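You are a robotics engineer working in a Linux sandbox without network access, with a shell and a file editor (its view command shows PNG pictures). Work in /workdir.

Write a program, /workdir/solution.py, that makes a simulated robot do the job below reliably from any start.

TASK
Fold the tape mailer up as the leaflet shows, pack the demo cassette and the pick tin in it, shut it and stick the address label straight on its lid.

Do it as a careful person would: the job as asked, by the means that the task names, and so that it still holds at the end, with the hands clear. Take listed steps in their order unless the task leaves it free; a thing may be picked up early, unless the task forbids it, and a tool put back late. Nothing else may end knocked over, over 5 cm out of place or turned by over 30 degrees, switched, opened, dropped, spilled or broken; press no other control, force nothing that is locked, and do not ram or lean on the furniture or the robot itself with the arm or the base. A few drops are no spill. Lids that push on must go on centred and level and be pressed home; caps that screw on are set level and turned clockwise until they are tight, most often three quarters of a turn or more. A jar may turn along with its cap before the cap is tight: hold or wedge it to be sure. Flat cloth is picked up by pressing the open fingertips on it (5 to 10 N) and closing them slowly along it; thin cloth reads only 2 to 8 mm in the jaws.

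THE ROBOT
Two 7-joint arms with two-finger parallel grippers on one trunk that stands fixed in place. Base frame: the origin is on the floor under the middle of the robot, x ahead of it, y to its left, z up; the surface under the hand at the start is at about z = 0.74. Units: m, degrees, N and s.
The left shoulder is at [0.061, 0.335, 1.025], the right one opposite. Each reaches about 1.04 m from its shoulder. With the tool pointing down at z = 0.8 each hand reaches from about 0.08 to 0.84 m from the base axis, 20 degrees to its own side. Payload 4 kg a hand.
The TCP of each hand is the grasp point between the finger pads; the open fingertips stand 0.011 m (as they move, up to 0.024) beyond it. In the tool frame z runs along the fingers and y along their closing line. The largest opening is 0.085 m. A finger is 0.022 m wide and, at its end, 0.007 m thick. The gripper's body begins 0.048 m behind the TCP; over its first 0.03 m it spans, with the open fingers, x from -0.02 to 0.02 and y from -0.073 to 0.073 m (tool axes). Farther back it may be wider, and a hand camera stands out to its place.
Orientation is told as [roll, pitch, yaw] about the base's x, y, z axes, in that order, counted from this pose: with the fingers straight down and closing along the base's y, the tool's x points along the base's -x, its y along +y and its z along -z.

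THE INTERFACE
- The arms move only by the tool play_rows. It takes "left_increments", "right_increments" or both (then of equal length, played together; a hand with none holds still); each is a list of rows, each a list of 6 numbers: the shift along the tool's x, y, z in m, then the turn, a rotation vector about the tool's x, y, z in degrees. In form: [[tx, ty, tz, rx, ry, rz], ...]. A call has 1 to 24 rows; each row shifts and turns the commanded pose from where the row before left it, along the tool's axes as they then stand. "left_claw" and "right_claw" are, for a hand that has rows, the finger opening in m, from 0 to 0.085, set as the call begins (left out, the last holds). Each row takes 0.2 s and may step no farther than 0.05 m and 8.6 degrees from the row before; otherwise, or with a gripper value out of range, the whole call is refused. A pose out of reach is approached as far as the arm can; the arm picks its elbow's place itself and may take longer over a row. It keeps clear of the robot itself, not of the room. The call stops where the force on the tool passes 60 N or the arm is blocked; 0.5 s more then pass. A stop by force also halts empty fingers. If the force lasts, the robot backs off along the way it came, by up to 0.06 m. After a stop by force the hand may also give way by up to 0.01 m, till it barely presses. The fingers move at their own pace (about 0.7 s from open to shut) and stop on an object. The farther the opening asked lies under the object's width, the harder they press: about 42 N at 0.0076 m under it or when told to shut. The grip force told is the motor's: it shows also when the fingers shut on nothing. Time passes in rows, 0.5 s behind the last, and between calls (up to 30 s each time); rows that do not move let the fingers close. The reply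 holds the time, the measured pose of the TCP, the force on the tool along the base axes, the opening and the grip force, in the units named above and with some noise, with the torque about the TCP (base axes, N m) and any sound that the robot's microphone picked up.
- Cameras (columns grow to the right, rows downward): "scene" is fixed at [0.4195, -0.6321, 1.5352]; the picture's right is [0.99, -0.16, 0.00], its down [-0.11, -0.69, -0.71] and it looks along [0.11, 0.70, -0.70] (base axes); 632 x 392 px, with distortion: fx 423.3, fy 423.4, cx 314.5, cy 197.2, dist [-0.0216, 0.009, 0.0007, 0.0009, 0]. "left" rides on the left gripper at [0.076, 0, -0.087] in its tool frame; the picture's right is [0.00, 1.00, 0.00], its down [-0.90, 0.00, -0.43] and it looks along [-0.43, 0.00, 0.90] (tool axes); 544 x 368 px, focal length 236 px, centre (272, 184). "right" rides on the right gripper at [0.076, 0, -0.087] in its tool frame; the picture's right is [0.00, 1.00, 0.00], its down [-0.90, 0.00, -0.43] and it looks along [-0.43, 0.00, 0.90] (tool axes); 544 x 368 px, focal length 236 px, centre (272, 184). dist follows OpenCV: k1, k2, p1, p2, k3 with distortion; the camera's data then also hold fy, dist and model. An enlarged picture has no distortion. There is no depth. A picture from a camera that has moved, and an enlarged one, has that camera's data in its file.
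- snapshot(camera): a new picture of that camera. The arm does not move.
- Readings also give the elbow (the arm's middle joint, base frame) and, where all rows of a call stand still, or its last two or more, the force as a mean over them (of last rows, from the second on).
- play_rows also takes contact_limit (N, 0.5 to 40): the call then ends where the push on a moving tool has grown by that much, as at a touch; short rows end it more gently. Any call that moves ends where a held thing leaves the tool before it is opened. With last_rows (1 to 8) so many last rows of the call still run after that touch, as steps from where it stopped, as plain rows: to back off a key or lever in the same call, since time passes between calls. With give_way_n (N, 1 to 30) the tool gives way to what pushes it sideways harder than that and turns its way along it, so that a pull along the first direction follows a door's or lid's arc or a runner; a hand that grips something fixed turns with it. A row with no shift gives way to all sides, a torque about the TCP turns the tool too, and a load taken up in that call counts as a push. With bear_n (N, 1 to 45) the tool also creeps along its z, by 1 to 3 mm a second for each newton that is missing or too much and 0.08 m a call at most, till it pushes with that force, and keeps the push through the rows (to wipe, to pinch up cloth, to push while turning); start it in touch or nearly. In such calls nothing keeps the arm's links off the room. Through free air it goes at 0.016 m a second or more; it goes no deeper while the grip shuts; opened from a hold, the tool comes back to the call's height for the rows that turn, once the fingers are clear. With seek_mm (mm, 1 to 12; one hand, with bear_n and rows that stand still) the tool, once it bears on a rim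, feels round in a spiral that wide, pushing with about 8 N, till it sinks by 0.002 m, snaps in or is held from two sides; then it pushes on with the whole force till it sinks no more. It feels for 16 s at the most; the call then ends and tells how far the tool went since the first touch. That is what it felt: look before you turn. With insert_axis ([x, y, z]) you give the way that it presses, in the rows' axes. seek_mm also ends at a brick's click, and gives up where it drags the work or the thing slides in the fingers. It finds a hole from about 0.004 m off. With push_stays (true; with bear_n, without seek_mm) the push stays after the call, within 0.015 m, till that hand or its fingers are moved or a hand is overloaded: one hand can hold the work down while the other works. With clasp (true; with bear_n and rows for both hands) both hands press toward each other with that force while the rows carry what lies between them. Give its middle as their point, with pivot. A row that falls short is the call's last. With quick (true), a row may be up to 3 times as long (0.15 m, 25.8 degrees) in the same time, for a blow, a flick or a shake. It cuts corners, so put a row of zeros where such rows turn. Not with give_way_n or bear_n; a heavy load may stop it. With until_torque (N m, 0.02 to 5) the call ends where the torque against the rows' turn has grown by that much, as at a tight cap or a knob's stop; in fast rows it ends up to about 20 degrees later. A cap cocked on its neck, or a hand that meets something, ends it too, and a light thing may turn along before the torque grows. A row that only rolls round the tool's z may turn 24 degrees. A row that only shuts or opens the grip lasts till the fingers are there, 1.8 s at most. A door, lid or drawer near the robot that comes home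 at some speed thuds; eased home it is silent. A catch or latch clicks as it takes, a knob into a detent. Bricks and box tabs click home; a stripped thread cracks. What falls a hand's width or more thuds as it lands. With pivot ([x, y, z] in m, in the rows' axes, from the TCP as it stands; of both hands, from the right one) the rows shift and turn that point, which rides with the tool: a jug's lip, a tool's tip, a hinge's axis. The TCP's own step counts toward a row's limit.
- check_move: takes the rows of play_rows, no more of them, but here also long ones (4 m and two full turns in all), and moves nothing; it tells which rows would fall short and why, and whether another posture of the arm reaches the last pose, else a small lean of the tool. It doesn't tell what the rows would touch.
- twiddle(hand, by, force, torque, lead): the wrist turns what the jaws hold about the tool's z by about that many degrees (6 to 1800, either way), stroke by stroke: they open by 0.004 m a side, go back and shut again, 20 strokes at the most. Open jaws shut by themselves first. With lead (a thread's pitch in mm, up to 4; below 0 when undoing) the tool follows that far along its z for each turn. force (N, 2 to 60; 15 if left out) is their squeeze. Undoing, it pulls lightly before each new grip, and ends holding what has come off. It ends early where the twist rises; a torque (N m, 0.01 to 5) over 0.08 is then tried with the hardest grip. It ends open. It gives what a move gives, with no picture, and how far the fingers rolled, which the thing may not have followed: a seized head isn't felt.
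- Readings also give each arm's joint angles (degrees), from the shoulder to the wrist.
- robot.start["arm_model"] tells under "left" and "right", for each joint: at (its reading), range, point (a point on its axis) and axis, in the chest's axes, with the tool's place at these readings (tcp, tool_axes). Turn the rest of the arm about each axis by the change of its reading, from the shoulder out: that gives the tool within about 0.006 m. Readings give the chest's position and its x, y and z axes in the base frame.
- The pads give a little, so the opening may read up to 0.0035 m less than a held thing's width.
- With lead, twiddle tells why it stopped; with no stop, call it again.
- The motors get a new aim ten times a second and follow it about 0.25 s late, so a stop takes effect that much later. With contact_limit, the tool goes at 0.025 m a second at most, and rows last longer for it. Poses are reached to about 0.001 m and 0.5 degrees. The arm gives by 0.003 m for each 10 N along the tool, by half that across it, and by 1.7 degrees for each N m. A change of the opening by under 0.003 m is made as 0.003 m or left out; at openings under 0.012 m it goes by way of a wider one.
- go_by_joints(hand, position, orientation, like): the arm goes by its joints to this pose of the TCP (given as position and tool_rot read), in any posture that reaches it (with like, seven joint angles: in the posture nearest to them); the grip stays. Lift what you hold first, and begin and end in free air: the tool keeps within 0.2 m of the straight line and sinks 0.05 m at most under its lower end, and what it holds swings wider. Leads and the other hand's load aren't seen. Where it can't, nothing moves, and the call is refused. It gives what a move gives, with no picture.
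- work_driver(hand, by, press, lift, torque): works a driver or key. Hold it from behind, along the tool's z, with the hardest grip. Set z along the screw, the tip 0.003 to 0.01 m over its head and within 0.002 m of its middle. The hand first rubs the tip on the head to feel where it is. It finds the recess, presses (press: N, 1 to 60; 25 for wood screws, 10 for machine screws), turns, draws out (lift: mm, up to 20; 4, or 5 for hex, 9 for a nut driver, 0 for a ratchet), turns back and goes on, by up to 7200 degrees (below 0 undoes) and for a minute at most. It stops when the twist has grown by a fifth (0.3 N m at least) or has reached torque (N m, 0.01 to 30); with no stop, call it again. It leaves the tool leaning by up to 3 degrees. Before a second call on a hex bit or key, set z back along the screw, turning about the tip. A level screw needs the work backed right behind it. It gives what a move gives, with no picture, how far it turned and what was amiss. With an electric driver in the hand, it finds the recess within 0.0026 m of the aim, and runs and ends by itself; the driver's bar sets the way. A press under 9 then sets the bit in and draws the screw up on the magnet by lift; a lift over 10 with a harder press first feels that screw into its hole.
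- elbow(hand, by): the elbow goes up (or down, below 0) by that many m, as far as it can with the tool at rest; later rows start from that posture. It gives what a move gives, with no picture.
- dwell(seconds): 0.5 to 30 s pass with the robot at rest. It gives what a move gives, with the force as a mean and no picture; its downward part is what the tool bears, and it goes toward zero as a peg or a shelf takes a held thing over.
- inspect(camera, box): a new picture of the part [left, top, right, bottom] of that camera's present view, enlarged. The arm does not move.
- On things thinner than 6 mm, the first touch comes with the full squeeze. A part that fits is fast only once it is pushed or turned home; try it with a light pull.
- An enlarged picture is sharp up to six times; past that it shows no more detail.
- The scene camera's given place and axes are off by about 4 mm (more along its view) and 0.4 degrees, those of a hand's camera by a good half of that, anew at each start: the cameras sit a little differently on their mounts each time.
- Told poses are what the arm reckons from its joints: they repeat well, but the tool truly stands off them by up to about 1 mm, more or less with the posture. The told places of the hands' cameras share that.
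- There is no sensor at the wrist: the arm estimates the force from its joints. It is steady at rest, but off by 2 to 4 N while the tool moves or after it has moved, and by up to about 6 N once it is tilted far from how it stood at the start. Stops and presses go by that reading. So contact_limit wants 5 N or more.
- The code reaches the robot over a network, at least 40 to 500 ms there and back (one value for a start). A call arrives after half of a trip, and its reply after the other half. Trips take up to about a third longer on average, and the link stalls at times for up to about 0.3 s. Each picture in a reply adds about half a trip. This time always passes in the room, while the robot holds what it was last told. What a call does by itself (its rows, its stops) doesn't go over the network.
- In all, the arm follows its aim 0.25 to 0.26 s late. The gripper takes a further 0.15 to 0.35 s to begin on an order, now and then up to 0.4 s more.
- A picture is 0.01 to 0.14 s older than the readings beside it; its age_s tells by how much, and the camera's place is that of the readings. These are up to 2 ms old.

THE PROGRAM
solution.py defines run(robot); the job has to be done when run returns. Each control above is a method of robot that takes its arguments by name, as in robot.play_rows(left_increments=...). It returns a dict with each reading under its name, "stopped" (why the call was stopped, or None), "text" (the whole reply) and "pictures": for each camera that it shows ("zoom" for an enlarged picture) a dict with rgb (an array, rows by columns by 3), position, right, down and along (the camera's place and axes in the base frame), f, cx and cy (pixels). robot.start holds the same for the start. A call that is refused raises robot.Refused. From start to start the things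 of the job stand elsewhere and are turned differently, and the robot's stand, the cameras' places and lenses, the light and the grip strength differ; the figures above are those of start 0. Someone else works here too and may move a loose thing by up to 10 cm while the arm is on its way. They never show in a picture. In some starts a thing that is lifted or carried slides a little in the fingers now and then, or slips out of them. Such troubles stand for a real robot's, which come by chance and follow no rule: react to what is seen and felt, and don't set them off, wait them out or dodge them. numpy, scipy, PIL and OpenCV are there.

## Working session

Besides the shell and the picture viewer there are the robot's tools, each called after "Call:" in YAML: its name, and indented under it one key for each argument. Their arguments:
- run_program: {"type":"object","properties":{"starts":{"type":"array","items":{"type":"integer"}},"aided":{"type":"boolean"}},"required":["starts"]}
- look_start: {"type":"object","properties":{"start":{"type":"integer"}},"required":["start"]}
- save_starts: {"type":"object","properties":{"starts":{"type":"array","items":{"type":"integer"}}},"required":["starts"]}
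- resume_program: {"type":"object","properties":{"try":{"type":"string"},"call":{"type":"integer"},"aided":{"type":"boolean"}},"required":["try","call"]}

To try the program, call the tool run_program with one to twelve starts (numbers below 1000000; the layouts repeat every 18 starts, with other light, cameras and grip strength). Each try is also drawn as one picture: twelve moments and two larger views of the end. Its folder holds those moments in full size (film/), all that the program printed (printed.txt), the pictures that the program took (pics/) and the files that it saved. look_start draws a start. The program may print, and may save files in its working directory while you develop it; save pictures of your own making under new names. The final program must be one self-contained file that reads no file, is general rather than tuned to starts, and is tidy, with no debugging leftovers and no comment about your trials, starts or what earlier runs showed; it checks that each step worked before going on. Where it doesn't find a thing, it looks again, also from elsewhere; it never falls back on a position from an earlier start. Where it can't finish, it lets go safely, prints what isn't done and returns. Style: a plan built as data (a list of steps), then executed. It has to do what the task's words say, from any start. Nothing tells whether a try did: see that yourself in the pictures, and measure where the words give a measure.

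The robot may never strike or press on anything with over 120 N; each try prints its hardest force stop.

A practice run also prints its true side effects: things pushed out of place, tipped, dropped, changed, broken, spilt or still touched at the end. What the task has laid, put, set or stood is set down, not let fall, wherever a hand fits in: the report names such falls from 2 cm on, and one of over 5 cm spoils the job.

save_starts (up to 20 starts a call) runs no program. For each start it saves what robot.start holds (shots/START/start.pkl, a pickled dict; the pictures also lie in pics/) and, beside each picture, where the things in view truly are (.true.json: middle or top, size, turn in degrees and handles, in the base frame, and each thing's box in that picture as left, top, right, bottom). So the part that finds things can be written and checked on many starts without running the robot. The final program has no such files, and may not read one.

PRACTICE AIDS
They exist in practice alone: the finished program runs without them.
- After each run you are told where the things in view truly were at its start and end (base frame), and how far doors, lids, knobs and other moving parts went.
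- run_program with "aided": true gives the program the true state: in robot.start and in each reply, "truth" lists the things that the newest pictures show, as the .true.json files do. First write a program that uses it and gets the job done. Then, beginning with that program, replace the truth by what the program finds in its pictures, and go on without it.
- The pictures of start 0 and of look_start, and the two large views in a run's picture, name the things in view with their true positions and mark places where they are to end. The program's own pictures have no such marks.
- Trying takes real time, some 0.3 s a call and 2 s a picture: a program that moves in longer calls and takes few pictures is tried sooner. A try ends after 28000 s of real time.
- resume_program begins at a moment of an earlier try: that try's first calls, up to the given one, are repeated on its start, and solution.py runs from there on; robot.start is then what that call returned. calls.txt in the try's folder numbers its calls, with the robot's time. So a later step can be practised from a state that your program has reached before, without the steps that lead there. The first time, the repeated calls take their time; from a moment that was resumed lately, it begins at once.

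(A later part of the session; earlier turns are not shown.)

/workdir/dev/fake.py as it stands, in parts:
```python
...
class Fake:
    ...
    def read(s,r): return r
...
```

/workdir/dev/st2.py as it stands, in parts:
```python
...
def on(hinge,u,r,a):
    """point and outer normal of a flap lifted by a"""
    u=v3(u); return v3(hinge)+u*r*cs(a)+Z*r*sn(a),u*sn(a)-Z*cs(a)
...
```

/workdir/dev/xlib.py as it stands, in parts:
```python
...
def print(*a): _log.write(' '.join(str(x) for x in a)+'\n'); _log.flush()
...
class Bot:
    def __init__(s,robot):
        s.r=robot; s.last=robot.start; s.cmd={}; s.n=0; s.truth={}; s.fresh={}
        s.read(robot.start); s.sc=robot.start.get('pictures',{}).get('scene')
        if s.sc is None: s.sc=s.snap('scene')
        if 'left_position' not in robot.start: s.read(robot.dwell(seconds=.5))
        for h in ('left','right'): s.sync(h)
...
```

```bash
mkdir -p /workdir/src; cd /workdir/src; cat > p1_base.py <<'E'
"""Fold the tape mailer, pack it, shut it and stick the label on.

Lengths are in mm and angles in degrees. The mailer's frame lies on the table under the middle of
its base, with y toward the lid. Every motion is written in that frame (or in the frame of the thing
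that is picked up), rehearsed to find a spot on the table where it is in reach and clear of
everything, played, and then checked with the hands' cameras. The plan is the list PLAN at the end.
"""
import itertools
from collections import namedtuple
from functools import lru_cache, partial

import cv2
import numpy as np
from scipy import ndimage, optimize, sparse, spatial
from scipy.spatial.transform import Rotation

X, Y, Z = np.eye(3)
SIDE = {'left': 1, 'right': -1}
OTHER = {'left': 'right', 'right': 'left'}
SHOULDER = {hand: np.array([61.0, 335.0 * s, 1025.0]) for hand, s in SIDE.items()}
WRIST = 309.0                    # from the TCP back to the middle of the wrist
REACH = (265.0, 730.0)           # from the shoulder to the middle of the wrist
TWIST = 150.0                    # of the camera, from the line shoulder to hand
TABLE_HEIGHT = 740.0             # nominal; measured at the start


class Failed(Exception):
    """A step did not do what it should."""


# ------------------------------------------------------------------------------------- geometry

def cos(angle):
    return np.cos(np.radians(angle))


def sin(angle):
    return np.sin(np.radians(angle))


def wrap(angle):
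    return (angle + 180) % 360 - 180


def unit(vector):
    return np.asarray(vector, float) / np.linalg.norm(vector)


def turn(axis, angle):
    return Rotation.from_rotvec(unit(axis) * np.radians(angle)).as_matrix()


def heading(vector):
    return np.degrees(np.arctan2(vector[..., 1], vector[..., 0]))


def level(angle):
    return np.array([cos(angle), sin(angle), 0.0])


def lean(x=0, y=0):
    """The way up an arm that leans by these angles toward x and toward y."""
    return unit([np.tan(np.radians(x)), np.tan(np.radians(y)), 1])


def tilted(toward, angle):
    return unit(toward) * sin(angle) + Z * cos(angle)


def rectangle(length, width):
    return np.array([(1, 1), (-1, 1), (-1, -1), (1, -1)]) * (length / 2, width / 2)


def along_outline(corners, spacing):
    """Points along a closed polygon, and the direction of the side that each lies on."""
    points, directions = [], []
    for a, b in zip(corners, np.roll(corners, -1, axis=0)):
        n = max(1, int(np.linalg.norm(b - a) / spacing))
        points += [a + (b - a) * (k + 0.5) / n for k in range(n)]
        directions += [unit(b - a)] * n
    return np.array(points), np.array(directions)


class Pose(namedtuple('Pose', 'at axes')):
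    """The TCP's place and the tool's axes (columns)."""

    def shifted(self, by):
        return Pose(self.at + by, self.axes)

    def backed(self, distance, rise=0):
        return self.shifted(Z * rise - self.axes[:, 2] * distance)


class Frame:
    """A level frame in the base frame."""

    def __init__(self, x, y, z, yaw):
        self.origin, self.yaw = np.array([x, y, z], float), float(yaw)
        self.axes = np.column_stack([level(yaw), level(yaw + 90), Z])

    def points(self, local):
        return np.asarray(local) @ self.axes.T + self.origin

    def pose(self, local):
        return Pose(self.points(local.at), self.axes @ local.axes)

    def local(self, pose):
        return Pose((pose.at - self.origin) @ self.axes, self.axes.T @ pose.axes)


BASE = Frame(0, 0, 0, 0)


# ----------------------------------------------------------------------------------------- hand

TIP_CORNERS = np.array([(8, 6.5, 0), (11, 6.5, -4), (11, 13, -6.5)])


def tip_length(gap):
    """How far the fingertips stand beyond the TCP at this opening."""
    return np.interp(gap, [0, 20, 40, 60, 75, 85], [24, 23.5, 21.8, 18.5, 14.5, 11])


def tip_at(point, up, camera, gap=0, finger=None):
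    """The pose that has the middle of the fingertips (or the pad on the side `finger`) at point."""
    z = -unit(up)
    x = unit(camera - z * np.dot(camera, z))
    y = np.cross(z, x)
    at = np.asarray(point, float) - z * tip_length(gap)
    if finger is not None:
        at -= y * np.sign(y @ finger) * gap / 2
    return Pose(at, np.column_stack([x, y, z]))


def tip_on(point, normal, up, camera):
    """The pose that sets the shut fingertips on a surface."""
    x, y, _ = tip_at(point, up, camera).axes.T
    return tip_at(point + normal * (11 * abs(normal @ x) + 6.5 * abs(normal @ y)), up, camera)


def tip_against(point, normal, up, camera, gap=0, finger=None):
    """The pose that puts the shut fingertips, or one finger, against card whose middle is at point."""
    axes = tip_at(point, up, camera).axes
    x, y, z = -normal @ axes
    across = abs(y) if finger is None else max(np.sign(axes[:, 1] @ finger) * y, 0)
    return tip_at(point + normal * (max(TIP_CORNERS @ [abs(x), across, z]) + CARD / 2), up, camera, gap, finger)


def block(xs, ys, zs):
    return np.array(list(itertools.product(xs, ys, zs)), float)


@lru_cache(None)
def hand_pieces(gap):
    """The hand and wrist as convex pieces, in the tool's axes."""
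    tip, pad, knuckle = tip_length(gap), gap / 2, (61 + gap / 7, -64 + gap / 8.5)
    pieces = [block((-20, 20), (-41, 41), (-103, -48)), block((62, 97), (-21, 21), (-116, -84)),
              block((-52, -30), (-20, 20), (-121, -84)), block((30, 77), (-46, 46), (-166, -140)),
              np.array([level(a) * r + Z * z for a in range(0, 360, 45) for r, z in ((38, -95), (46, -140), (46, -340))])]
    for s in (1, -1):
        pieces.append(np.vstack([block((-11, 11), (s * pad, s * (pad + 6.5)), [tip]),
                                 block((-11, 11), (s * pad, s * (pad + 13)), (tip - 7, tip - 40))]))
        pieces.append(np.vstack([block((-13, 13), (s * pad, s * (pad + 13)), [tip - 40]),
                                 block((-20, 20), (s * 10, s * knuckle[0]), (knuckle[1], knuckle[1] - 10))]))
    return pieces


def thinned(points, cell):
    return points[np.unique(np.round(points / cell), axis=0, return_index=True)[1]]


@lru_cache(None)
def hand_cloud(gap):
    lines = [np.linspace(a, b, int(np.linalg.norm(b - a) / 6) + 2)
             for piece in hand_pieces(gap) for a, b in itertools.combinations(piece, 2)]
    return thinned(np.vstack([corner for corner in hand_pieces(gap)] + lines), 11)


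def reach_margin(hand, wrists, cameras):
    """How far (mm) the arm is from its limits, for wrist middles and camera directions in the base frame."""
    arm = wrists - SHOULDER[hand]
    length = np.linalg.norm(arm, axis=-1)
    twist = np.abs(wrap(heading(cameras) - heading(arm)))
    return np.minimum(np.minimum(length - REACH[0], REACH[1] - length), 3 * (TWIST - twist))


# --------------------------------------------------------------------------------------- mailer

CARD = 2.5
Panel = namedtuple('Panel', 'parent hinge outward outline')


def mirrored(half):
    return np.array(half + [(-x, y) for x, y in reversed(half)], float)


def mailer_panels():
    """The blank as it lies flat; a parent comes before the panels that hang on it."""
    panels = {
        'base': Panel(None, None, None, rectangle(167, 98)),
        'front': Panel('base', -49, -Y, mirrored([(80.5, -104.3), (80.5, -49)])),
        'back': Panel('base', 49, Y, mirrored([(80.5, 49), (80.5, 104)])),
        'lid': Panel('back', 104, Y, mirrored([(72.2, 104), (72.2, 198.6)])),
        'tuck': Panel('lid', 198.6, Y, mirrored([(67.5, 198.6), (67.5, 228), (66, 236), (62, 242), (56, 246), (48, 247.6)]))}
    ear = np.array([(80, 52), (121, 52), (125, 56.5), (125, 86), (100, 101), (80, 102)])
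    one_side = {
        'front ear': ('front', 80, ear * (1, -1)),
        'back ear': ('back', 80, ear),
        'outer wall': ('base', 83.5, [(83.5, 49), (89, 50.5), (138.6, 50.5), (138.6, -50.5), (89, -50.5), (83.5, -49)]),
        'wall top': ('outer wall', 138.6, [(138.6, 46.5), (145.2, 46.5), (145.2, -46.5), (138.6, -46.5)]),
        'inner wall': ('wall top', 145.2, [(145.2, 46.5), (198, 43.5), (198, -43.5), (145.2, -46.5)]),
        'wing': ('lid', 72.2, [(72.2, 106.5), (86, 111), (92, 115), (118, 147), (118, 176), (72.2, 192)])}
    for hand, s in SIDE.items():
        for name, (parent, hinge, outline) in one_side.items():
            parent = f'{hand} {parent}' if parent in one_side else parent
            panels[f'{hand} {name}'] = Panel(parent, s * hinge, s * X, np.array(outline) * (s, 1))
    return panels


PANELS = mailer_panels()      # 'left' and 'right' are the robot's, with the lid toward it
HINGES = list(PANELS)[1:]
RIMS = [along_outline(panel.outline, 5) for panel in PANELS.values()]
RIM_PANEL = np.concatenate([[k] * len(points) for k, (points, _) in enumerate(RIMS)])
RIM_POINTS, RIM_WAYS = (np.pad(np.vstack(part), ((0, 0), (0, 1))) for part in zip(*RIMS))


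def panel_poses(frame, folds):
    """For each panel, the axes and origin that take its flat outline to where it is at these folds."""
    poses = {'base': (frame.axes, frame.points(Z * CARD / 2))}
    for name in HINGES:
        parent, hinge, out, _ = PANELS[name]
        c, s = cos(folds[name]), sin(folds[name])
        fold = np.eye(3) + np.outer(out * (c - 1) + Z * s, out) + np.outer(Z * (c - 1) - out * s, Z)
        pivot = np.abs(out) * hinge
        axes, origin = poses[parent]
        poses[name] = (axes @ fold, origin + axes @ (pivot - fold @ pivot))
    return [np.array(part) for part in zip(*poses.values())]


def mailer_rims(frame, folds):
    """Points along the middle of every panel's edge, the edge's direction there and the panel's normal."""
    axes, origins = (part[RIM_PANEL] for part in panel_poses(frame, folds))
    return np.einsum('nij,nj->ni', axes, RIM_POINTS) + origins, np.einsum('nij,nj->ni', axes, RIM_WAYS), axes[:, :, 2]


def mailer_pieces(frame, folds):
    """The corners of each panel, with its thickness."""
    return [np.vstack([panel.outline @ axes[:, :2].T + origin + axes[:, 2] * s * CARD / 2 for s in (1, -1)])
            for panel, axes, origin in zip(PANELS.values(), *panel_poses(frame, folds))]


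E
cat > p2_vision.py <<'E'
# --------------------------------------------------------------------------------------- vision

def sample(image, pixels):
    """The image's values at pixels (column, row); 0 outside it."""
    flat = pixels.reshape(-1, 2)
    values = ndimage.map_coordinates(image, [flat[:, 1], flat[:, 0]], order=1, mode='constant', output=np.float32)
    return values.reshape(pixels.shape[:-1])


def table_tint(picture):
    """The table's colour (logs of red and green over blue): the bluest large part of a view from above."""
    rgb = cv2.blur(picture['rgb'], (5, 5))[:220].reshape(-1, 3) + 2.0
    logs = np.log(rgb[rgb.mean(axis=1) > 80])
    tints = logs[:, :2] - logs[:, 2:]
    low, high = np.percentile(tints[:, 0], [10, 30])
    return np.median(tints[(tints[:, 0] >= low) & (tints[:, 0] <= high)], axis=0)


class View:
    """One picture of a hand's camera, with its colours told against the table's."""

    def __init__(self, hand, picture, tint, mount, hidden_by):
        self.hand, self.mount = hand, mount
        self.centre = np.array(picture['position']) * 1000
        self.axes = np.array([picture['right'], picture['down'], picture['along']])
        self.focal, self.middle = picture['f'], np.array([picture['cx'], picture['cy']]) - 0.5
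        self.size = picture['rgb'].shape[:2]
        rgb = cv2.GaussianBlur(picture['rgb'].astype(np.float32), (0, 0), 0.6) + 2
        red, green, blue = np.moveaxis(rgb / np.exp([*tint, 0]).astype(np.float32), 2, 0)
        self.warm = np.log(red / blue) / 0.6           # 0 on the table, 1 on card and wood
        self.orange = np.log(red / green) / 0.27       # 1 on card and wood, 2 on the tin
        robot = ndimage.binary_dilation(self.silhouette(hidden_by), iterations=4)
        self.seen = (~robot & (red > 32)).astype(np.float32)
        greyish = (np.abs(self.warm) < 0.2) & (self.seen > 0)
        usual = np.median(blue[greyish]) if greyish.any() else 160
        self.pale = blue / usual                       # 1 on the table, over 1.2 on white paper
        self.excess = (red - blue) / usual             # 0 on the table, whatever its shade
        self.card = np.clip((self.warm - 0.55) / 0.2, -1, 1) * self.seen

    def in_camera(self, points, mount=None):
        mount = self.mount if mount is None else mount
        local = (points - self.centre) @ self.axes.T - mount[:3]
        return local + np.cross(local, np.radians(mount[3:]))

    def project(self, points, mount=None):
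        local = self.in_camera(points, mount)
        return self.middle + self.focal * local[..., :2] / np.maximum(local[..., 2:], 5)

    def silhouette(self, pieces, scale=1):
        mask = np.zeros([int(n * scale) for n in self.size], np.uint8)
        for piece in pieces:
            piece = piece[self.in_camera(piece)[:, 2] > 15]
            if len(piece) > 2:
                pixels = ((self.project(piece) + 0.5) * scale - 0.5) * 8
                cv2.fillConvexPoly(mask, cv2.convexHull(np.round(pixels).astype(np.int32)), 1, shift=3)
        return mask

    def ignore(self, pieces):
        keep = ~ndimage.binary_dilation(self.silhouette(pieces), iterations=2)
        self.seen, self.card = self.seen * keep, self.card * keep


def looks_like_card(view):
    return view.card


def looks_like_table(view):
    grey = (np.abs(view.warm) < 0.2) & (np.abs(view.orange) < 0.45) & (view.pale > 0.6) & (view.pale < 1.28)
    return ndimage.binary_opening(grey & (view.seen > 0), iterations=2).astype(np.float32)


def looks_orange(view):
    return np.clip((view.orange - 1.3) / 0.2, -1, 1) * view.seen


def looks_pale(view):
    return np.clip((view.pale - 1.12) / 0.08, -1, 1) * view.seen


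def from_above(views, images, xs, ys, z):
    """Each view's image laid on the level grid xs by ys at height z."""
    grid = np.stack(np.meshgrid(xs, ys, [z], indexing='ij'), axis=-1)[:, :, 0]
    return np.array([sample(image, view.project(grid)) for view, image in zip(views, images)])


def find_flat(views, looks, outlines, heights, area, cell, yaws):
    """The best place for a flat shape that looks so while its surroundings do not: (frame, contrast)."""
    radius = int(max(np.linalg.norm(outline, axis=1).max() for outline in outlines) / cell) + 5
    xs, ys = (np.arange(low - radius * cell, high + (radius + 1) * cell, cell) for low, high in area)
    templates = []
    for yaw in yaws:
        inside = np.zeros((2 * radius + 1,) * 2, np.uint8)
        for outline in outlines:
            corners = outline @ Frame(0, 0, 0, yaw).axes[:2, :2].T / cell + radius
            cv2.fillConvexPoly(inside, np.round(corners[:, ::-1] * 8).astype(np.int32), 1, shift=3)
        ring = ndimage.binary_dilation(inside, iterations=4) & (inside == 0)
        templates.append((inside / inside.sum() - ring / ring.sum()).astype(np.float32) / 2)
    images, best = [looks(view) for view in views], (None, -np.inf)
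    for z in heights:
        seen = from_above(views, [view.seen for view in views], xs, ys, z).sum(axis=0)
        evidence = from_above(views, images, xs, ys, z).sum(axis=0) / np.maximum(seen, 1)
        for yaw, template in zip(yaws, templates):
            _, contrast, _, (j, i) = cv2.minMaxLoc(cv2.matchTemplate(evidence, template, cv2.TM_CCORR))
            if contrast > best[1]:
                best = (Frame(xs[i + radius], ys[j + radius], z, yaw), contrast)
    return best


def fit_top(views, looks, size, frame, slack=3.0):
    """Settle a rectangle of this size on the edges of what looks so: (frame, contrast)."""
    images = [cv2.GaussianBlur(looks(view), (0, 0), 0.8) for view in views]
    points, ways = along_outline(rectangle(*size), 2.5)
    out = ways[:, ::-1] * (1, -1)
    bands = np.pad([points + out * d for d in (-3.5, -1.5, 1.5, 3.5)], ((0, 0), (0, 0), (0, 1)))

    def contrast(values):
        world = Frame(*values).points(bands)
        steps = [sample(image, view.project(world)) for view, image in zip(views, images)]
        seen = sum(sample(view.seen, view.project(world)).mean() for view in views)
        return sum(step[:2].mean() - step[2:].mean() for step in steps) / (2 * max(seen, 0.7))

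    start = np.array([*frame.origin, frame.yaw])
    found = optimize.minimize(lambda v: 0.01 * ((v[2] - start[2]) / slack) ** 2 - contrast(v), start, method='Nelder-Mead',
                              options={'initial_simplex': start + np.vstack([np.zeros(4), 3 * np.eye(4)]), 'xatol': 0.1})
    return Frame(*found.x), contrast(found.x)


def unpack(values):
    return Frame(*values[:4]), dict(zip(HINGES, values[4:]))


def pack(frame, folds):
    return np.array([*frame.origin, frame.yaw, *(folds[name] for name in HINGES)], float)


def cover_card(views, values, options):
    """Try each option (places in values, changes to them) and keep what covers most card and least else."""
    images = [cv2.resize(view.card, None, fx=0.5, fy=0.5, interpolation=cv2.INTER_AREA) for view in views]

    def cover(trial):
        pieces = mailer_pieces(*unpack(trial))
        return sum(image[view.silhouette(pieces, 0.5) > 0].sum() for view, image in zip(views, images))

    for places, changes in options:
        trials = [values.copy() for _ in changes]
        for trial, change in zip(trials, changes):
            trial[places] += change
        values = max(trials, key=lambda trial: cover(trial) - 0.3 * np.abs(trial - values).sum())
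    return values


def match_edges(view, values, window):
    """Pair the model's outline with the card's edges: (rim points, their faces, normals, edge pixels, tried)."""
    frame, folds = unpack(values)
    points, ways, normals = mailer_rims(frame, folds)
    pixels = view.project(points)
    across = (view.project(points + ways) - pixels)[:, ::-1] * (1, -1)
    across /= np.linalg.norm(across, axis=1, keepdims=True) + 1e-9
    mask = view.silhouette(mailer_pieces(frame, folds), 4)

    def covered(at):
        return sample(mask, (at + 0.5) * 4 - 0.5) > 0.5

    across *= np.where(covered(pixels + 3.5 * across), -1, 1)[:, None]
    faces = np.sign(np.sum((view.project(points + normals) - pixels) * across, axis=1)) * CARD / 2
    pixels = view.project(points + normals * faces[:, None])
    outer = ~covered(pixels + 0.5 * across) & ~covered(pixels + 4 * across) & covered(pixels - 3.5 * across)
    outer &= (sample(view.seen, pixels + 3 * across) > 0.9) & (sample(view.seen, pixels - 3 * across) > 0.9)
    chosen = np.flatnonzero(outer)
    offsets = np.arange(-window - 3, window + 3.1, 0.5)
    lines = pixels[chosen, None] + offsets[:, None] * across[chosen, None]
    warm, excess, seen = (sample(image, lines) for image in (view.warm, view.excess, view.seen))
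    inside, outside = warm[:, :-12], warm[:, 12:]
    edge = (inside > 0.7) & (outside < 0.4) & (warm[:, 6:-6] >= 0.5) & (warm[:, 7:-5] < 0.5)
    edge &= (seen[:, :-12] > 0.9) & (seen[:, 12:] > 0.9)
    nearest = np.argmin(np.where(edge, np.abs(offsets[6:-6]), np.inf), axis=1)
    rows = np.flatnonzero(edge.any(axis=1))
    span = nearest[rows, None] + np.arange(13)
    ramp = excess[rows[:, None], span]
    ramp = np.clip((ramp - ramp[:, -1:]) / np.maximum(ramp[:, :1] - ramp[:, -1:], 0.02), 0, 1)
    found = offsets[span[:, 0]] + 0.5 * (ramp.sum(axis=1) - 0.5)
    chosen, tried = chosen[rows], len(chosen)
    return chosen, faces[chosen], across[chosen], pixels[chosen] + found[:, None] * across[chosen], tried


def fit_mailer(views, values, spread, mounts=None):
    """Fit the model to the card's edges. Each value is held near its start by its spread; with
    mounts, the cameras' seats are fitted too. Gives the values, their doubt, and how many edges agree."""
    n, hands = len(values), list(mounts or ())
    start = np.concatenate([values] + [np.zeros(6) for _ in hands] + [np.zeros(len(views))])
    spread = np.concatenate([spread] + [[2.5] * 3 + [0.3] * 3 for _ in hands] + [np.full(len(views), 0.15)])
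    now = start.copy()

    def misfit(trial, matches):
        points, _, normals = mailer_rims(*unpack(trial[:n]))
        parts = []
        for view, swell, (chosen, faces, across, edges, _) in zip(views, trial[-len(views):], matches):
            mount = trial[n + 6 * hands.index(view.hand):][:6] if hands else None
            pixels = view.project(points[chosen] + normals[chosen] * faces[:, None], mount)
            parts.append(np.sum((pixels - edges) * across, axis=1) + swell)
        return np.concatenate(parts)

    for window in (12, 8, 5, 3, 3):
        matches = [match_edges(view, now[:n], window) for view in views]
        errors = misfit(now, matches)
        slopes = np.column_stack([misfit(now + step, matches) - errors for step in np.eye(len(now)) * 0.05]) / 0.05
        change = np.zeros(len(now))
        for _ in range(6):
            weights = 0.3 / (1 + ((errors + slopes @ change) / (window / 4)) ** 2) ** 2
            normal = slopes.T @ (slopes * weights[:, None]) + np.diag(spread ** -2.0)
            change = -np.linalg.solve(normal, slopes.T @ (weights * errors) + (now - start) / spread ** 2)
        now += change
        for k, hand in enumerate(hands):
            mounts[hand][:] = now[n + 6 * k:][:6]
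    agreeing = int(np.sum(np.abs(misfit(now, matches)) < 1.2))
    return now[:n], np.sqrt(np.diag(np.linalg.inv(normal)))[:n], agreeing / max(sum(match[-1] for match in matches), 1)


E
cat > t1.py <<'E'
import pickle,json,time,sys
exec(open('p1_base.py').read()+open('p2_vision.py').read())
np.set_printoptions(precision=2,suppress=True)
R0=np.diag([-1.,1,-1])
def things(i):
    th={}
    for c in ['scene','left','right']:
        for t in json.load(open(f'../shots/{i}/pics/000_{c}.true.json'))['things']: th[t['name']]=t
    return th
for i in range(36):
    S=pickle.load(open(f'../shots/{i}/start.pkl','rb')); th=things(i); t0=time.time()
    pcs=[p@(Rotation.from_euler('xyz',S[h+'_tool_rot'],degrees=True).as_matrix()@R0).T+np.array(S[h+'_position'])*1000 for h in SIDE for p in hand_pieces(85)]
    mounts={h:np.zeros(6) for h in SIDE}
    V=[View(h,S['pictures'][h],table_tint(S['pictures'][h]),mounts[h],pcs) for h in SIDE]
    f,c=find_flat(V,looks_like_card,[p.outline for p in PANELS.values()],[742],((350,800),(-350,450)),5,range(0,360,4))
    v,d,q=fit_mailer(V,pack(Frame(*f.origin[:2],740,f.yaw),dict.fromkeys(HINGES,0)),np.r_[20,20,3,10,[.3]*len(HINGES)],mounts)
    m=th['tape mailer']; out=[i,'%.2f'%c,v[:3]-np.r_[np.array(m['centre'][:2])*1000,740],'%.1f'%wrap(v[3]-m['yaw']),d[:4],'%.2f'%q]
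    for n,looks,size,z in(('pick tin',looks_orange,(58,40),760),('demo cassette',looks_pale,(109,17),821),('address label',looks_pale,(80,56),816)):
        f,c=find_flat(V,looks,[rectangle(*size)],[z],((300,850),(-550,600)),3,range(0,180,6)); f,c2=fit_top(V,looks,size,f)
        if n in th: out+=['|',n[-4:],'%.2f %.2f'%(c,c2),np.round(f.origin-np.r_[np.array(th[n]['centre'][:2])*1000,z]),round(wrap(2*(f.yaw-th[n]['yaw']))/2)]
    print(*out,'%.1fs'%(time.time()-t0))
E
python3 t1.py
```

```text
0 0.87 [-0.13  0.17  1.23] -0.1 [2.21 2.22 1.86 0.26] 0.90 |  tin 0.71 0.60 [0. 1. 3.] 0 | ette 0.48 0.69 [ 1. -0.  1.] 0 | abel 0.82 0.82 [-1.  0.  2.] -1 0.5s
1 0.91 [ 1.42  1.73 -0.05] 0.4 [2.14 2.11 1.73 0.22] 0.94 |  tin 0.88 0.59 [0. 3. 4.] 0 | ette 0.55 0.74 [-0.  2.  1.] 0 | abel 0.80 0.84 [1. 2. 1.] 0 0.5s
2 0.87 [ 3.22 -2.5  -2.73] -0.1 [2.24 2.17 1.81 0.23] 0.92 |  tin 0.76 0.42 [ 3. -3. -1.] 2 | ette 0.44 0.60 [ 3. -3. -3.] 1 | abel 0.63 0.76 [1. 0. 1.] 0 0.4s
3 0.86 [ 0.66  0.18 -0.82] 0.2 [2.33 2.14 1.72 0.25] 0.96 |  tin 0.89 0.52 [1. 1. 5.] 1 | ette 0.47 0.67 [1. 1. 0.] 0 | abel 0.81 0.84 [0. 3. 3.] 0 0.5s
4 0.84 [-0.78 -1.91 -0.41] -0.1 [2.36 2.17 1.77 0.24] 0.96 |  tin 0.87 0.62 [-1.  0.  5.] 0 | ette 0.44 0.67 [-7.  7. -2.] 0 | abel 0.84 0.79 [-1. -1.  2.] 0 0.5s
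5 0.88 [ 3.03  0.08 -1.16] -0.3 [2.28 2.23 1.78 0.23] 0.95 |  tin 0.83 0.54 [3. 1. 4.] 0 | ette 0.41 0.59 [ 3. -0. -2.] 0 | abel 0.77 0.66 [-0.  3.  3.] 0 0.5s
6 0.80 [-0.05 -0.64  0.59] -0.6 [2.12 2.22 1.81 0.24] 0.92 |  tin 0.90 0.53 [-1. -0.  6.] 0 | ette 0.47 0.68 [1. 0. 1.] 0 | abel 0.80 0.82 [-2. -1.  2.] 0 0.5s
7 0.90 [-1.59  0.17  0.43] -0.3 [2.25 2.19 1.82 0.23] 0.94 |  tin 0.79 0.57 [-1.  1.  6.] -3 | ette 0.43 0.24 [ 333. -383.    0.] 36 | abel 0.51 0.74 [-4. -1.  2.] 0 0.5s
8 0.82 [ 1.71 -2.89 -0.78] -0.2 [2.75 3.21 2.12 0.36] 0.97 |  tin 0.62 0.46 [-1. -2.  1.] 1 | ette 0.38 0.42 [-171. -682.    0.] 53 | abel 0.38 0.53 [-1. -3.  1.] -1 0.5s
9 0.92 [ 2.39 -1.04 -2.  ] -0.1 [2.25 2.12 1.75 0.24] 0.94 |  tin 0.64 0.54 [ 2. -1. -1.] 0 | ette 0.44 0.76 [ 4. -1. -4.] 0 | abel 0.77 0.81 [0. 0. 0.] 0 0.5s
10 0.78 [ 2.84  1.23 -2.4 ] 0.1 [2.32 2.34 1.9  0.25] 0.89 |  tin 0.81 0.58 [2. 2. 0.] 0 | ette 0.44 0.57 [-0.  0.  0.] -1 | abel 0.40 0.24 [213. 593.   0.] 4 0.5s
11 0.90 [-1.18  1.49  0.62] 0.2 [2.27 2.29 1.8  0.24] 0.96 |  tin 0.84 0.55 [0. 1. 1.] 0 | ette 0.43 0.59 [-6. -5.  0.] 0 | abel 0.80 0.74 [-4.  2.  2.] 0 0.4s
12 0.82 [-0.4   1.15  1.01] 0.1 [2.24 2.08 1.72 0.24] 0.95 |  tin 0.91 0.67 [-1.  2.  5.] 1 | ette 0.49 0.72 [ 0.  3. -0.] 0 | abel 0.53 0.72 [0. 1. 1.] 0 0.5s
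13 0.88 [-0.32  0.14 -0.83] 0.2 [2.23 2.18 1.82 0.24] 0.96 |  tin 0.87 0.62 [-1.  0.  6.] 0 | ette 0.53 0.73 [0. 1. 0.] 0 | abel 0.85 0.82 [-1. -1.  1.] 0 0.4s
14 0.88 [-0.86 -1.02  1.05] -0.0 [2.21 2.2  1.79 0.23] 0.96 |  tin 0.86 0.53 [-2.  0.  4.] 0 | ette 0.51 0.63 [-1.  0.  1.] 0 | abel 0.77 0.84 [-0. -0.  2.] 0 0.5s
15 0.84 [ 0.74 -1.05 -0.16] -0.3 [2.15 2.04 1.66 0.23] 0.96 |  tin 0.93 0.72 [ 1. -1.  6.] -1 | ette 0.44 0.73 [ 1. -2. -1.] 0 | abel 0.82 0.86 [-1. -0.  3.] -1 0.4s
16 0.87 [ 3.07 -0.32 -2.24] -0.4 [2.23 2.23 1.75 0.23] 0.95 |  tin 0.75 0.53 [ 3. -0.  1.] 1 | ette 0.51 0.67 [ 3.  0. -2.] 1 | abel 0.82 0.73 [1. 1. 1.] 0 0.4s
17 0.87 [ 0.36 -0.28 -1.04] 0.3 [2.27 2.18 1.78 0.24] 0.93 |  tin 0.93 0.70 [-0.  0.  7.] 0 | ette 0.46 0.70 [-1.  0.  0.] 1 | abel 0.74 0.70 [-3.  1.  2.] 0 0.5s
18 0.82 [-1.29 -2.48 -0.2 ] 0.2 [2.3  2.1  1.78 0.24] 0.96 |  tin 0.57 0.47 [-1.  1.  1.] 0 | ette 0.49 0.54 [138. -68.   5.] 31 | abel 0.75 0.88 [-1. -2.  1.] 0 0.5s
19 0.93 [ 1.74 -0.03  0.58] 0.2 [2.19 2.23 1.73 0.23] 0.96 |  tin 0.77 0.56 [-0.  2.  7.] 0 | ette 0.41 0.57 [-3. -4.  0.] 0 | abel 0.86 0.75 [1. 1. 2.] 0 0.5s
20 0.87 [1.15 0.06 0.09] -0.2 [2.22 2.16 1.82 0.23] 0.91 |  tin 0.83 0.57 [2. 1. 2.] 0 | ette 0.46 0.60 [1. 1. 1.] 0 | abel 0.69 0.82 [-1.  2.  2.] 0 0.5s
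21 0.75 [-0.32 -2.86 -2.26] 0.2 [2.33 2.05 1.73 0.25] 0.95 |  tin 0.89 0.62 [-2. -4.  7.] 1 | ette 0.47 0.76 [-0. -3. -0.] 0 | abel 0.78 0.83 [-2.  0. -1.] 0 0.5s
22 0.77 [2.17 1.55 0.04] -0.2 [2.26 2.05 1.72 0.25] 0.95 |  tin 0.90 0.73 [2. 3. 5.] 0 | ette 0.49 0.74 [ 3.  2. -1.] 0 | abel 0.74 0.86 [1. 2. 1.] 0 0.4s
23 0.92 [1.21 0.02 0.39] -0.4 [2.22 2.19 1.89 0.24] 0.95 |  tin 0.79 0.54 [1. 0. 2.] 0 | ette 0.43 0.66 [2. 0. 1.] 0 | abel 0.82 0.74 [-1.  1.  3.] 0 0.4s
24 0.72 [ 2.75  0.12 -0.01] -0.6 [2.22 2.33 1.93 0.25] 0.92 |  tin 0.88 0.57 [3. 0. 3.] 1 | ette 0.50 0.60 [ 3.  2. -0.] 0 | abel 0.28 0.35 [-2. -0.  1.] 5 0.4s
25 0.90 [-0.3  -2.23 -1.06] -0.3 [2.2  2.17 1.85 0.24] 0.90 |  tin 0.88 0.66 [-0.  0.  5.] 0 | ette 0.46 0.47 [ 308. -237.    1.] 44 | abel 0.82 0.84 [-2. -1.  2.] 0 0.5s
26 0.88 [ 0.97 -0.    1.01] -0.1 [2.12 2.22 1.8  0.24] 0.95 |  tin 0.65 0.46 [-1.  0.  4.] 0 | ette 0.45 0.62 [-0.  0.  1.] -1 | abel 0.88 0.82 [-0.  1.  4.] 1 0.4s
27 0.88 [ 0.66  1.9  -0.58] 0.1 [2.22 2.11 1.74 0.24] 0.95 |  tin 0.90 0.56 [-1.  2.  4.] 0 | ette 0.50 0.69 [-0.  1.  0.] 0 | abel 0.78 0.88 [0. 2. 0.] 0 0.4s
28 0.87 [0.96 1.24 0.17] -0.3 [2.24 2.14 1.76 0.24] 0.94 |  tin 0.87 0.56 [2. 2. 4.] -1 | ette 0.45 0.66 [2. 0. 0.] -1 | abel 0.73 0.79 [-3. -0.  3.] 0 0.4s
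29 0.85 [ 1.27 -0.96 -0.53] 0.4 [2.2  2.22 1.77 0.24] 0.95 |  tin 0.85 0.60 [ 0. -1.  5.] 0 | ette 0.43 0.64 [-5. -7. -1.] 0 | abel 0.64 0.77 [-1. -1.  2.] 0 0.4s
30 0.83 [ 3.83  0.94 -1.59] 0.1 [2.27 2.1  1.73 0.24] 0.96 |  tin 0.90 0.66 [3. 2. 4.] 0 | ette 0.54 0.75 [ 4.  2. -0.] 0 | abel 0.56 0.77 [5. 2. 0.] -1 0.4s
31 0.85 [-1.3   0.44 -0.68] 0.4 [2.31 2.32 1.85 0.25] 0.96 |  tin 0.84 0.55 [-1.  0.  2.] 1 | ette 0.49 0.65 [-0.  1. -1.] 0 | abel 0.78 0.74 [-1. -0.  0.] 0 0.4s
32 0.89 [ 1.93 -0.99 -0.93] -0.3 [2.16 2.2  1.75 0.23] 0.96 |  tin 0.85 0.48 [ 2. -1.  4.] -1 | ette 0.40 0.67 [ 2. -2.  1.] 0 | abel 0.80 0.81 [ 1. -0. -1.] 0 0.4s
33 0.91 [-2.07  1.41  1.71] -0.2 [2.3  2.15 1.82 0.24] 0.94 |  tin 0.83 0.73 [-1.  2.  5.] -1 | ette 0.37 0.21 [ -19. -699.    1.] -77 | abel 0.86 0.79 [-2.  1.  2.] 0 0.4s
34 0.85 [ 1.31 -0.14  0.24] -0.5 [2.25 2.24 1.78 0.23] 0.95 |  tin 0.79 0.59 [2. 0. 2.] 0 | ette 0.50 0.66 [2. 1. 0.] 0 | abel 0.78 0.78 [ 0. -0.  1.] 0 0.4s
35 0.93 [ 1.69 -1.69 -2.21] 0.2 [2.27 2.22 1.77 0.24] 0.95 |  tin 0.90 0.60 [ 3. -1.  1.] 0 | ette 0.42 0.63 [ 1. -1. -1.] 1 | abel 0.71 0.75 [-1.  1.  1.] 0 0.4s
```

```bash
cd /workdir; ls; ls src dev; cat src/p1_base.py
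```

```text
dev
geo.py
pics
runs
shots
solution.py
src
start0
dev:
blank_ortho.npy
c1.py
c2.py
c3.py
c4.py
c5.py
col.py
e1.py
e10.py
e11.py
e12.py
e13.py
e14.py
e15.py
e16.py
e17.py
e18.py
e19.py
e2.py
e20.py
e21.py
e22.py
e23.py
e24.py
e25.py
e26.py
e27.py
e28.py
e29.py
e3.py
e30.py
e31.py
e32.py
e33.py
e34.py
e35.py
e36.py
e37.py
e38.py
e39.py
e4.py
e40.py
e41.py
e42.py
e43.py
e44.py
e45.py
e46.py
e47.py
e48.py
e5.py
e6.py
e7.py
e8.py
e9.py
fake.py
feas.py
hd.py
last.sh
last2.sh
mk.sh
mont.py
ortho.py
st.py
st2.py
st3.py
st4.py
xlib.py

src:
p1_base.py
p2_vision.py
t1.py
"""Fold the tape mailer, pack it, shut it and stick the label on.

Lengths are in mm and angles in degrees. The mailer's frame lies on the table under the middle of
its base, with y toward the lid. Every motion is written in that frame (or in the frame of the thing
that is picked up), rehearsed to find a spot on the table where it is in reach and clear of
everything, played, and then checked with the hands' cameras. The plan is the list PLAN at the end.
"""
import itertools
from collections import namedtuple
from functools import lru_cache, partial

import cv2
import numpy as np
from scipy import ndimage, optimize, sparse, spatial
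from scipy.spatial.transform import Rotation

X, Y, Z = np.eye(3)
SIDE = {'left': 1, 'right': -1}
OTHER = {'left': 'right', 'right': 'left'}
SHOULDER = {hand: np.array([61.0, 335.0 * s, 1025.0]) for hand, s in SIDE.items()}
WRIST = 309.0                    # from the TCP back to the middle of the wrist
REACH = (265.0, 730.0)           # from the shoulder to the middle of the wrist
TWIST = 150.0                    # of the camera, from the line shoulder to hand
TABLE_HEIGHT = 740.0             # nominal; measured at the start


class Failed(Exception):
    """A step did not do what it should."""


# ------------------------------------------------------------------------------------- geometry

def cos(angle):
    return np.cos(np.radians(angle))


def sin(angle):
    return np.sin(np.radians(angle))


def wrap(angle):
    return (angle + 180) % 360 - 180


def unit(vector):
    return np.asarray(vector, float) / np.linalg.norm(vector)


def turn(axis, angle):
    return Rotation.from_rotvec(unit(axis) * np.radians(angle)).as_matrix()


def heading(vector):
    return np.degrees(np.arctan2(vector[..., 1], vector[..., 0]))


def level(angle):
    return np.array([cos(angle), sin(angle), 0.0])


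def lean(x=0, y=0):
    """The way up an arm that leans by these angles toward x and toward y."""
    return unit([np.tan(np.radians(x)), np.tan(np.radians(y)), 1])


def tilted(toward, angle):
    return unit(toward) * sin(angle) + Z * cos(angle)


def rectangle(length, width):
    return np.array([(1, 1), (-1, 1), (-1, -1), (1, -1)]) * (length / 2, width / 2)


def along_outline(corners, spacing):
    """Points along a closed polygon, and the direction of the side that each lies on."""
    points, directions = [], []
    for a, b in zip(corners, np.roll(corners, -1, axis=0)):
        n = max(1, int(np.linalg.norm(b - a) / spacing))
        points += [a + (b - a) * (k + 0.5) / n for k in range(n)]
        directions += [unit(b - a)] * n
    return np.array(points), np.array(directions)


class Pose(namedtuple('Pose', 'at axes')):
    """The TCP's place and the tool's axes (columns)."""

    def shifted(self, by):
        return Pose(self.at + by, self.axes)

    def backed(self, distance, rise=0):
        return self.shifted(Z * rise - self.axes[:, 2] * distance)


class Frame:
    """A level frame in the base frame."""

    def __init__(self, x, y, z, yaw):
        self.origin, self.yaw = np.array([x, y, z], float), float(yaw)
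        self.axes = np.column_stack([level(yaw), level(yaw + 90), Z])

    def points(self, local):
        return np.asarray(local) @ self.axes.T + self.origin

    def pose(self, local):
        return Pose(self.points(local.at), self.axes @ local.axes)

    def local(self, pose):
        return Pose((pose.at - self.origin) @ self.axes, self.axes.T @ pose.axes)


BASE = Frame(0, 0, 0, 0)


# ----------------------------------------------------------------------------------------- hand

TIP_CORNERS = np.array([(8, 6.5, 0), (11, 6.5, -4), (11, 13, -6.5)])


def tip_length(gap):
    """How far the fingertips stand beyond the TCP at this opening."""
    return np.interp(gap, [0, 20, 40, 60, 75, 85], [24, 23.5, 21.8, 18.5, 14.5, 11])


def tip_at(point, up, camera, gap=0, finger=None):
    """The pose that has the middle of the fingertips (or the pad on the side `finger`) at point."""
    z = -unit(up)
    x = unit(camera - z * np.dot(camera, z))
    y = np.cross(z, x)
    at = np.asarray(point, float) - z * tip_length(gap)
    if finger is not None:
        at -= y * np.sign(y @ finger) * gap / 2
    return Pose(at, np.column_stack([x, y, z]))


def tip_on(point, normal, up, camera):
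    """The pose that sets the shut fingertips on a surface."""
    x, y, _ = tip_at(point, up, camera).axes.T
    return tip_at(point + normal * (11 * abs(normal @ x) + 6.5 * abs(normal @ y)), up, camera)


def tip_against(point, normal, up, camera, gap=0, finger=None):
    """The pose that puts the shut fingertips, or one finger, against card whose middle is at point."""
    axes = tip_at(point, up, camera).axes
    x, y, z = -normal @ axes
    across = abs(y) if finger is None else max(np.sign(axes[:, 1] @ finger) * y, 0)
    return tip_at(point + normal * (max(TIP_CORNERS @ [abs(x), across, z]) + CARD / 2), up, camera, gap, finger)


def block(xs, ys, zs):
    return np.array(list(itertools.product(xs, ys, zs)), float)


@lru_cache(None)
def hand_pieces(gap):
    """The hand and wrist as convex pieces, in the tool's axes."""
    tip, pad, knuckle = tip_length(gap), gap / 2, (61 + gap / 7, -64 + gap / 8.5)
    pieces = [block((-20, 20), (-41, 41), (-103, -48)), block((62, 97), (-21, 21), (-116, -84)),
              block((-52, -30), (-20, 20), (-121, -84)), block((30, 77), (-46, 46), (-166, -140)),
              np.array([level(a) * r + Z * z for a in range(0, 360, 45) for r, z in ((38, -95), (46, -140), (46, -340))])]
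    for s in (1, -1):
        pieces.append(np.vstack([block((-11, 11), (s * pad, s * (pad + 6.5)), [tip]),
                                 block((-11, 11), (s * pad, s * (pad + 13)), (tip - 7, tip - 40))]))
        pieces.append(np.vstack([block((-13, 13), (s * pad, s * (pad + 13)), [tip - 40]),
                                 block((-20, 20), (s * 10, s * knuckle[0]), (knuckle[1], knuckle[1] - 10))]))
    return pieces


def thinned(points, cell):
    return points[np.unique(np.round(points / cell), axis=0, return_index=True)[1]]


@lru_cache(None)
def hand_cloud(gap):
    lines = [np.linspace(a, b, int(np.linalg.norm(b - a) / 6) + 2)
             for piece in hand_pieces(gap) for a, b in itertools.combinations(piece, 2)]
    return thinned(np.vstack([corner for corner in hand_pieces(gap)] + lines), 11)


def reach_margin(hand, wrists, cameras):
    """How far (mm) the arm is from its limits, for wrist middles and camera directions in the base frame."""
    arm = wrists - SHOULDER[hand]
    length = np.linalg.norm(arm, axis=-1)
    twist = np.abs(wrap(heading(cameras) - heading(arm)))
    return np.minimum(np.minimum(length - REACH[0], REACH[1] - length), 3 * (TWIST - twist))


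# --------------------------------------------------------------------------------------- mailer

CARD = 2.5
Panel = namedtuple('Panel', 'parent hinge outward outline')


def mirrored(half):
    return np.array(half + [(-x, y) for x, y in reversed(half)], float)


def mailer_panels():
    """The blank as it lies flat; a parent comes before the panels that hang on it."""
    panels = {
        'base': Panel(None, None, None, rectangle(167, 98)),
        'front': Panel('base', -49, -Y, mirrored([(80.5, -104.3), (80.5, -49)])),
        'back': Panel('base', 49, Y, mirrored([(80.5, 49), (80.5, 104)])),
        'lid': Panel('back', 104, Y, mirrored([(72.2, 104), (72.2, 198.6)])),
        'tuck': Panel('lid', 198.6, Y, mirrored([(67.5, 198.6), (67.5, 228), (66, 236), (62, 242), (56, 246), (48, 247.6)]))}
    ear = np.array([(80, 52), (121, 52), (125, 56.5), (125, 86), (100, 101), (80, 102)])
    one_side = {
        'front ear': ('front', 80, ear * (1, -1)),
        'back ear': ('back', 80, ear),
        'outer wall': ('base', 83.5, [(83.5, 49), (89, 50.5), (138.6, 50.5), (138.6, -50.5), (89, -50.5), (83.5, -49)]),
        'wall top': ('outer wall', 138.6, [(138.6, 46.5), (145.2, 46.5), (145.2, -46.5), (138.6, -46.5)]),
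        'inner wall': ('wall top', 145.2, [(145.2, 46.5), (198, 43.5), (198, -43.5), (145.2, -46.5)]),
        'wing': ('lid', 72.2, [(72.2, 106.5), (86, 111), (92, 115), (118, 147), (118, 176), (72.2, 192)])}
    for hand, s in SIDE.items():
        for name, (parent, hinge, outline) in one_side.items():
            parent = f'{hand} {parent}' if parent in one_side else parent
            panels[f'{hand} {name}'] = Panel(parent, s * hinge, s * X, np.array(outline) * (s, 1))
    return panels


PANELS = mailer_panels()      # 'left' and 'right' are the robot's, with the lid toward it
HINGES = list(PANELS)[1:]
RIMS = [along_outline(panel.outline, 5) for panel in PANELS.values()]
RIM_PANEL = np.concatenate([[k] * len(points) for k, (points, _) in enumerate(RIMS)])
RIM_POINTS, RIM_WAYS = (np.pad(np.vstack(part), ((0, 0), (0, 1))) for part in zip(*RIMS))


def panel_poses(frame, folds):
    """For each panel, the axes and origin that take its flat outline to where it is at these folds."""
    poses = {'base': (frame.axes, frame.points(Z * CARD / 2))}
    for name in HINGES:
        parent, hinge, out, _ = PANELS[name]
        c, s = cos(folds[name]), sin(folds[name])
        fold = np.eye(3) + np.outer(out * (c - 1) + Z * s, out) + np.outer(Z * (c - 1) - out * s, Z)
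        pivot = np.abs(out) * hinge
        axes, origin = poses[parent]
        poses[name] = (axes @ fold, origin + axes @ (pivot - fold @ pivot))
    return [np.array(part) for part in zip(*poses.values())]


def mailer_rims(frame, folds):
    """Points along the middle of every panel's edge, the edge's direction there and the panel's normal."""
    axes, origins = (part[RIM_PANEL] for part in panel_poses(frame, folds))
    return np.einsum('nij,nj->ni', axes, RIM_POINTS) + origins, np.einsum('nij,nj->ni', axes, RIM_WAYS), axes[:, :, 2]


def mailer_pieces(frame, folds):
    """The corners of each panel, with its thickness."""
    return [np.vstack([panel.outline @ axes[:, :2].T + origin + axes[:, 2] * s * CARD / 2 for s in (1, -1)])
            for panel, axes, origin in zip(PANELS.values(), *panel_poses(frame, folds))]
```

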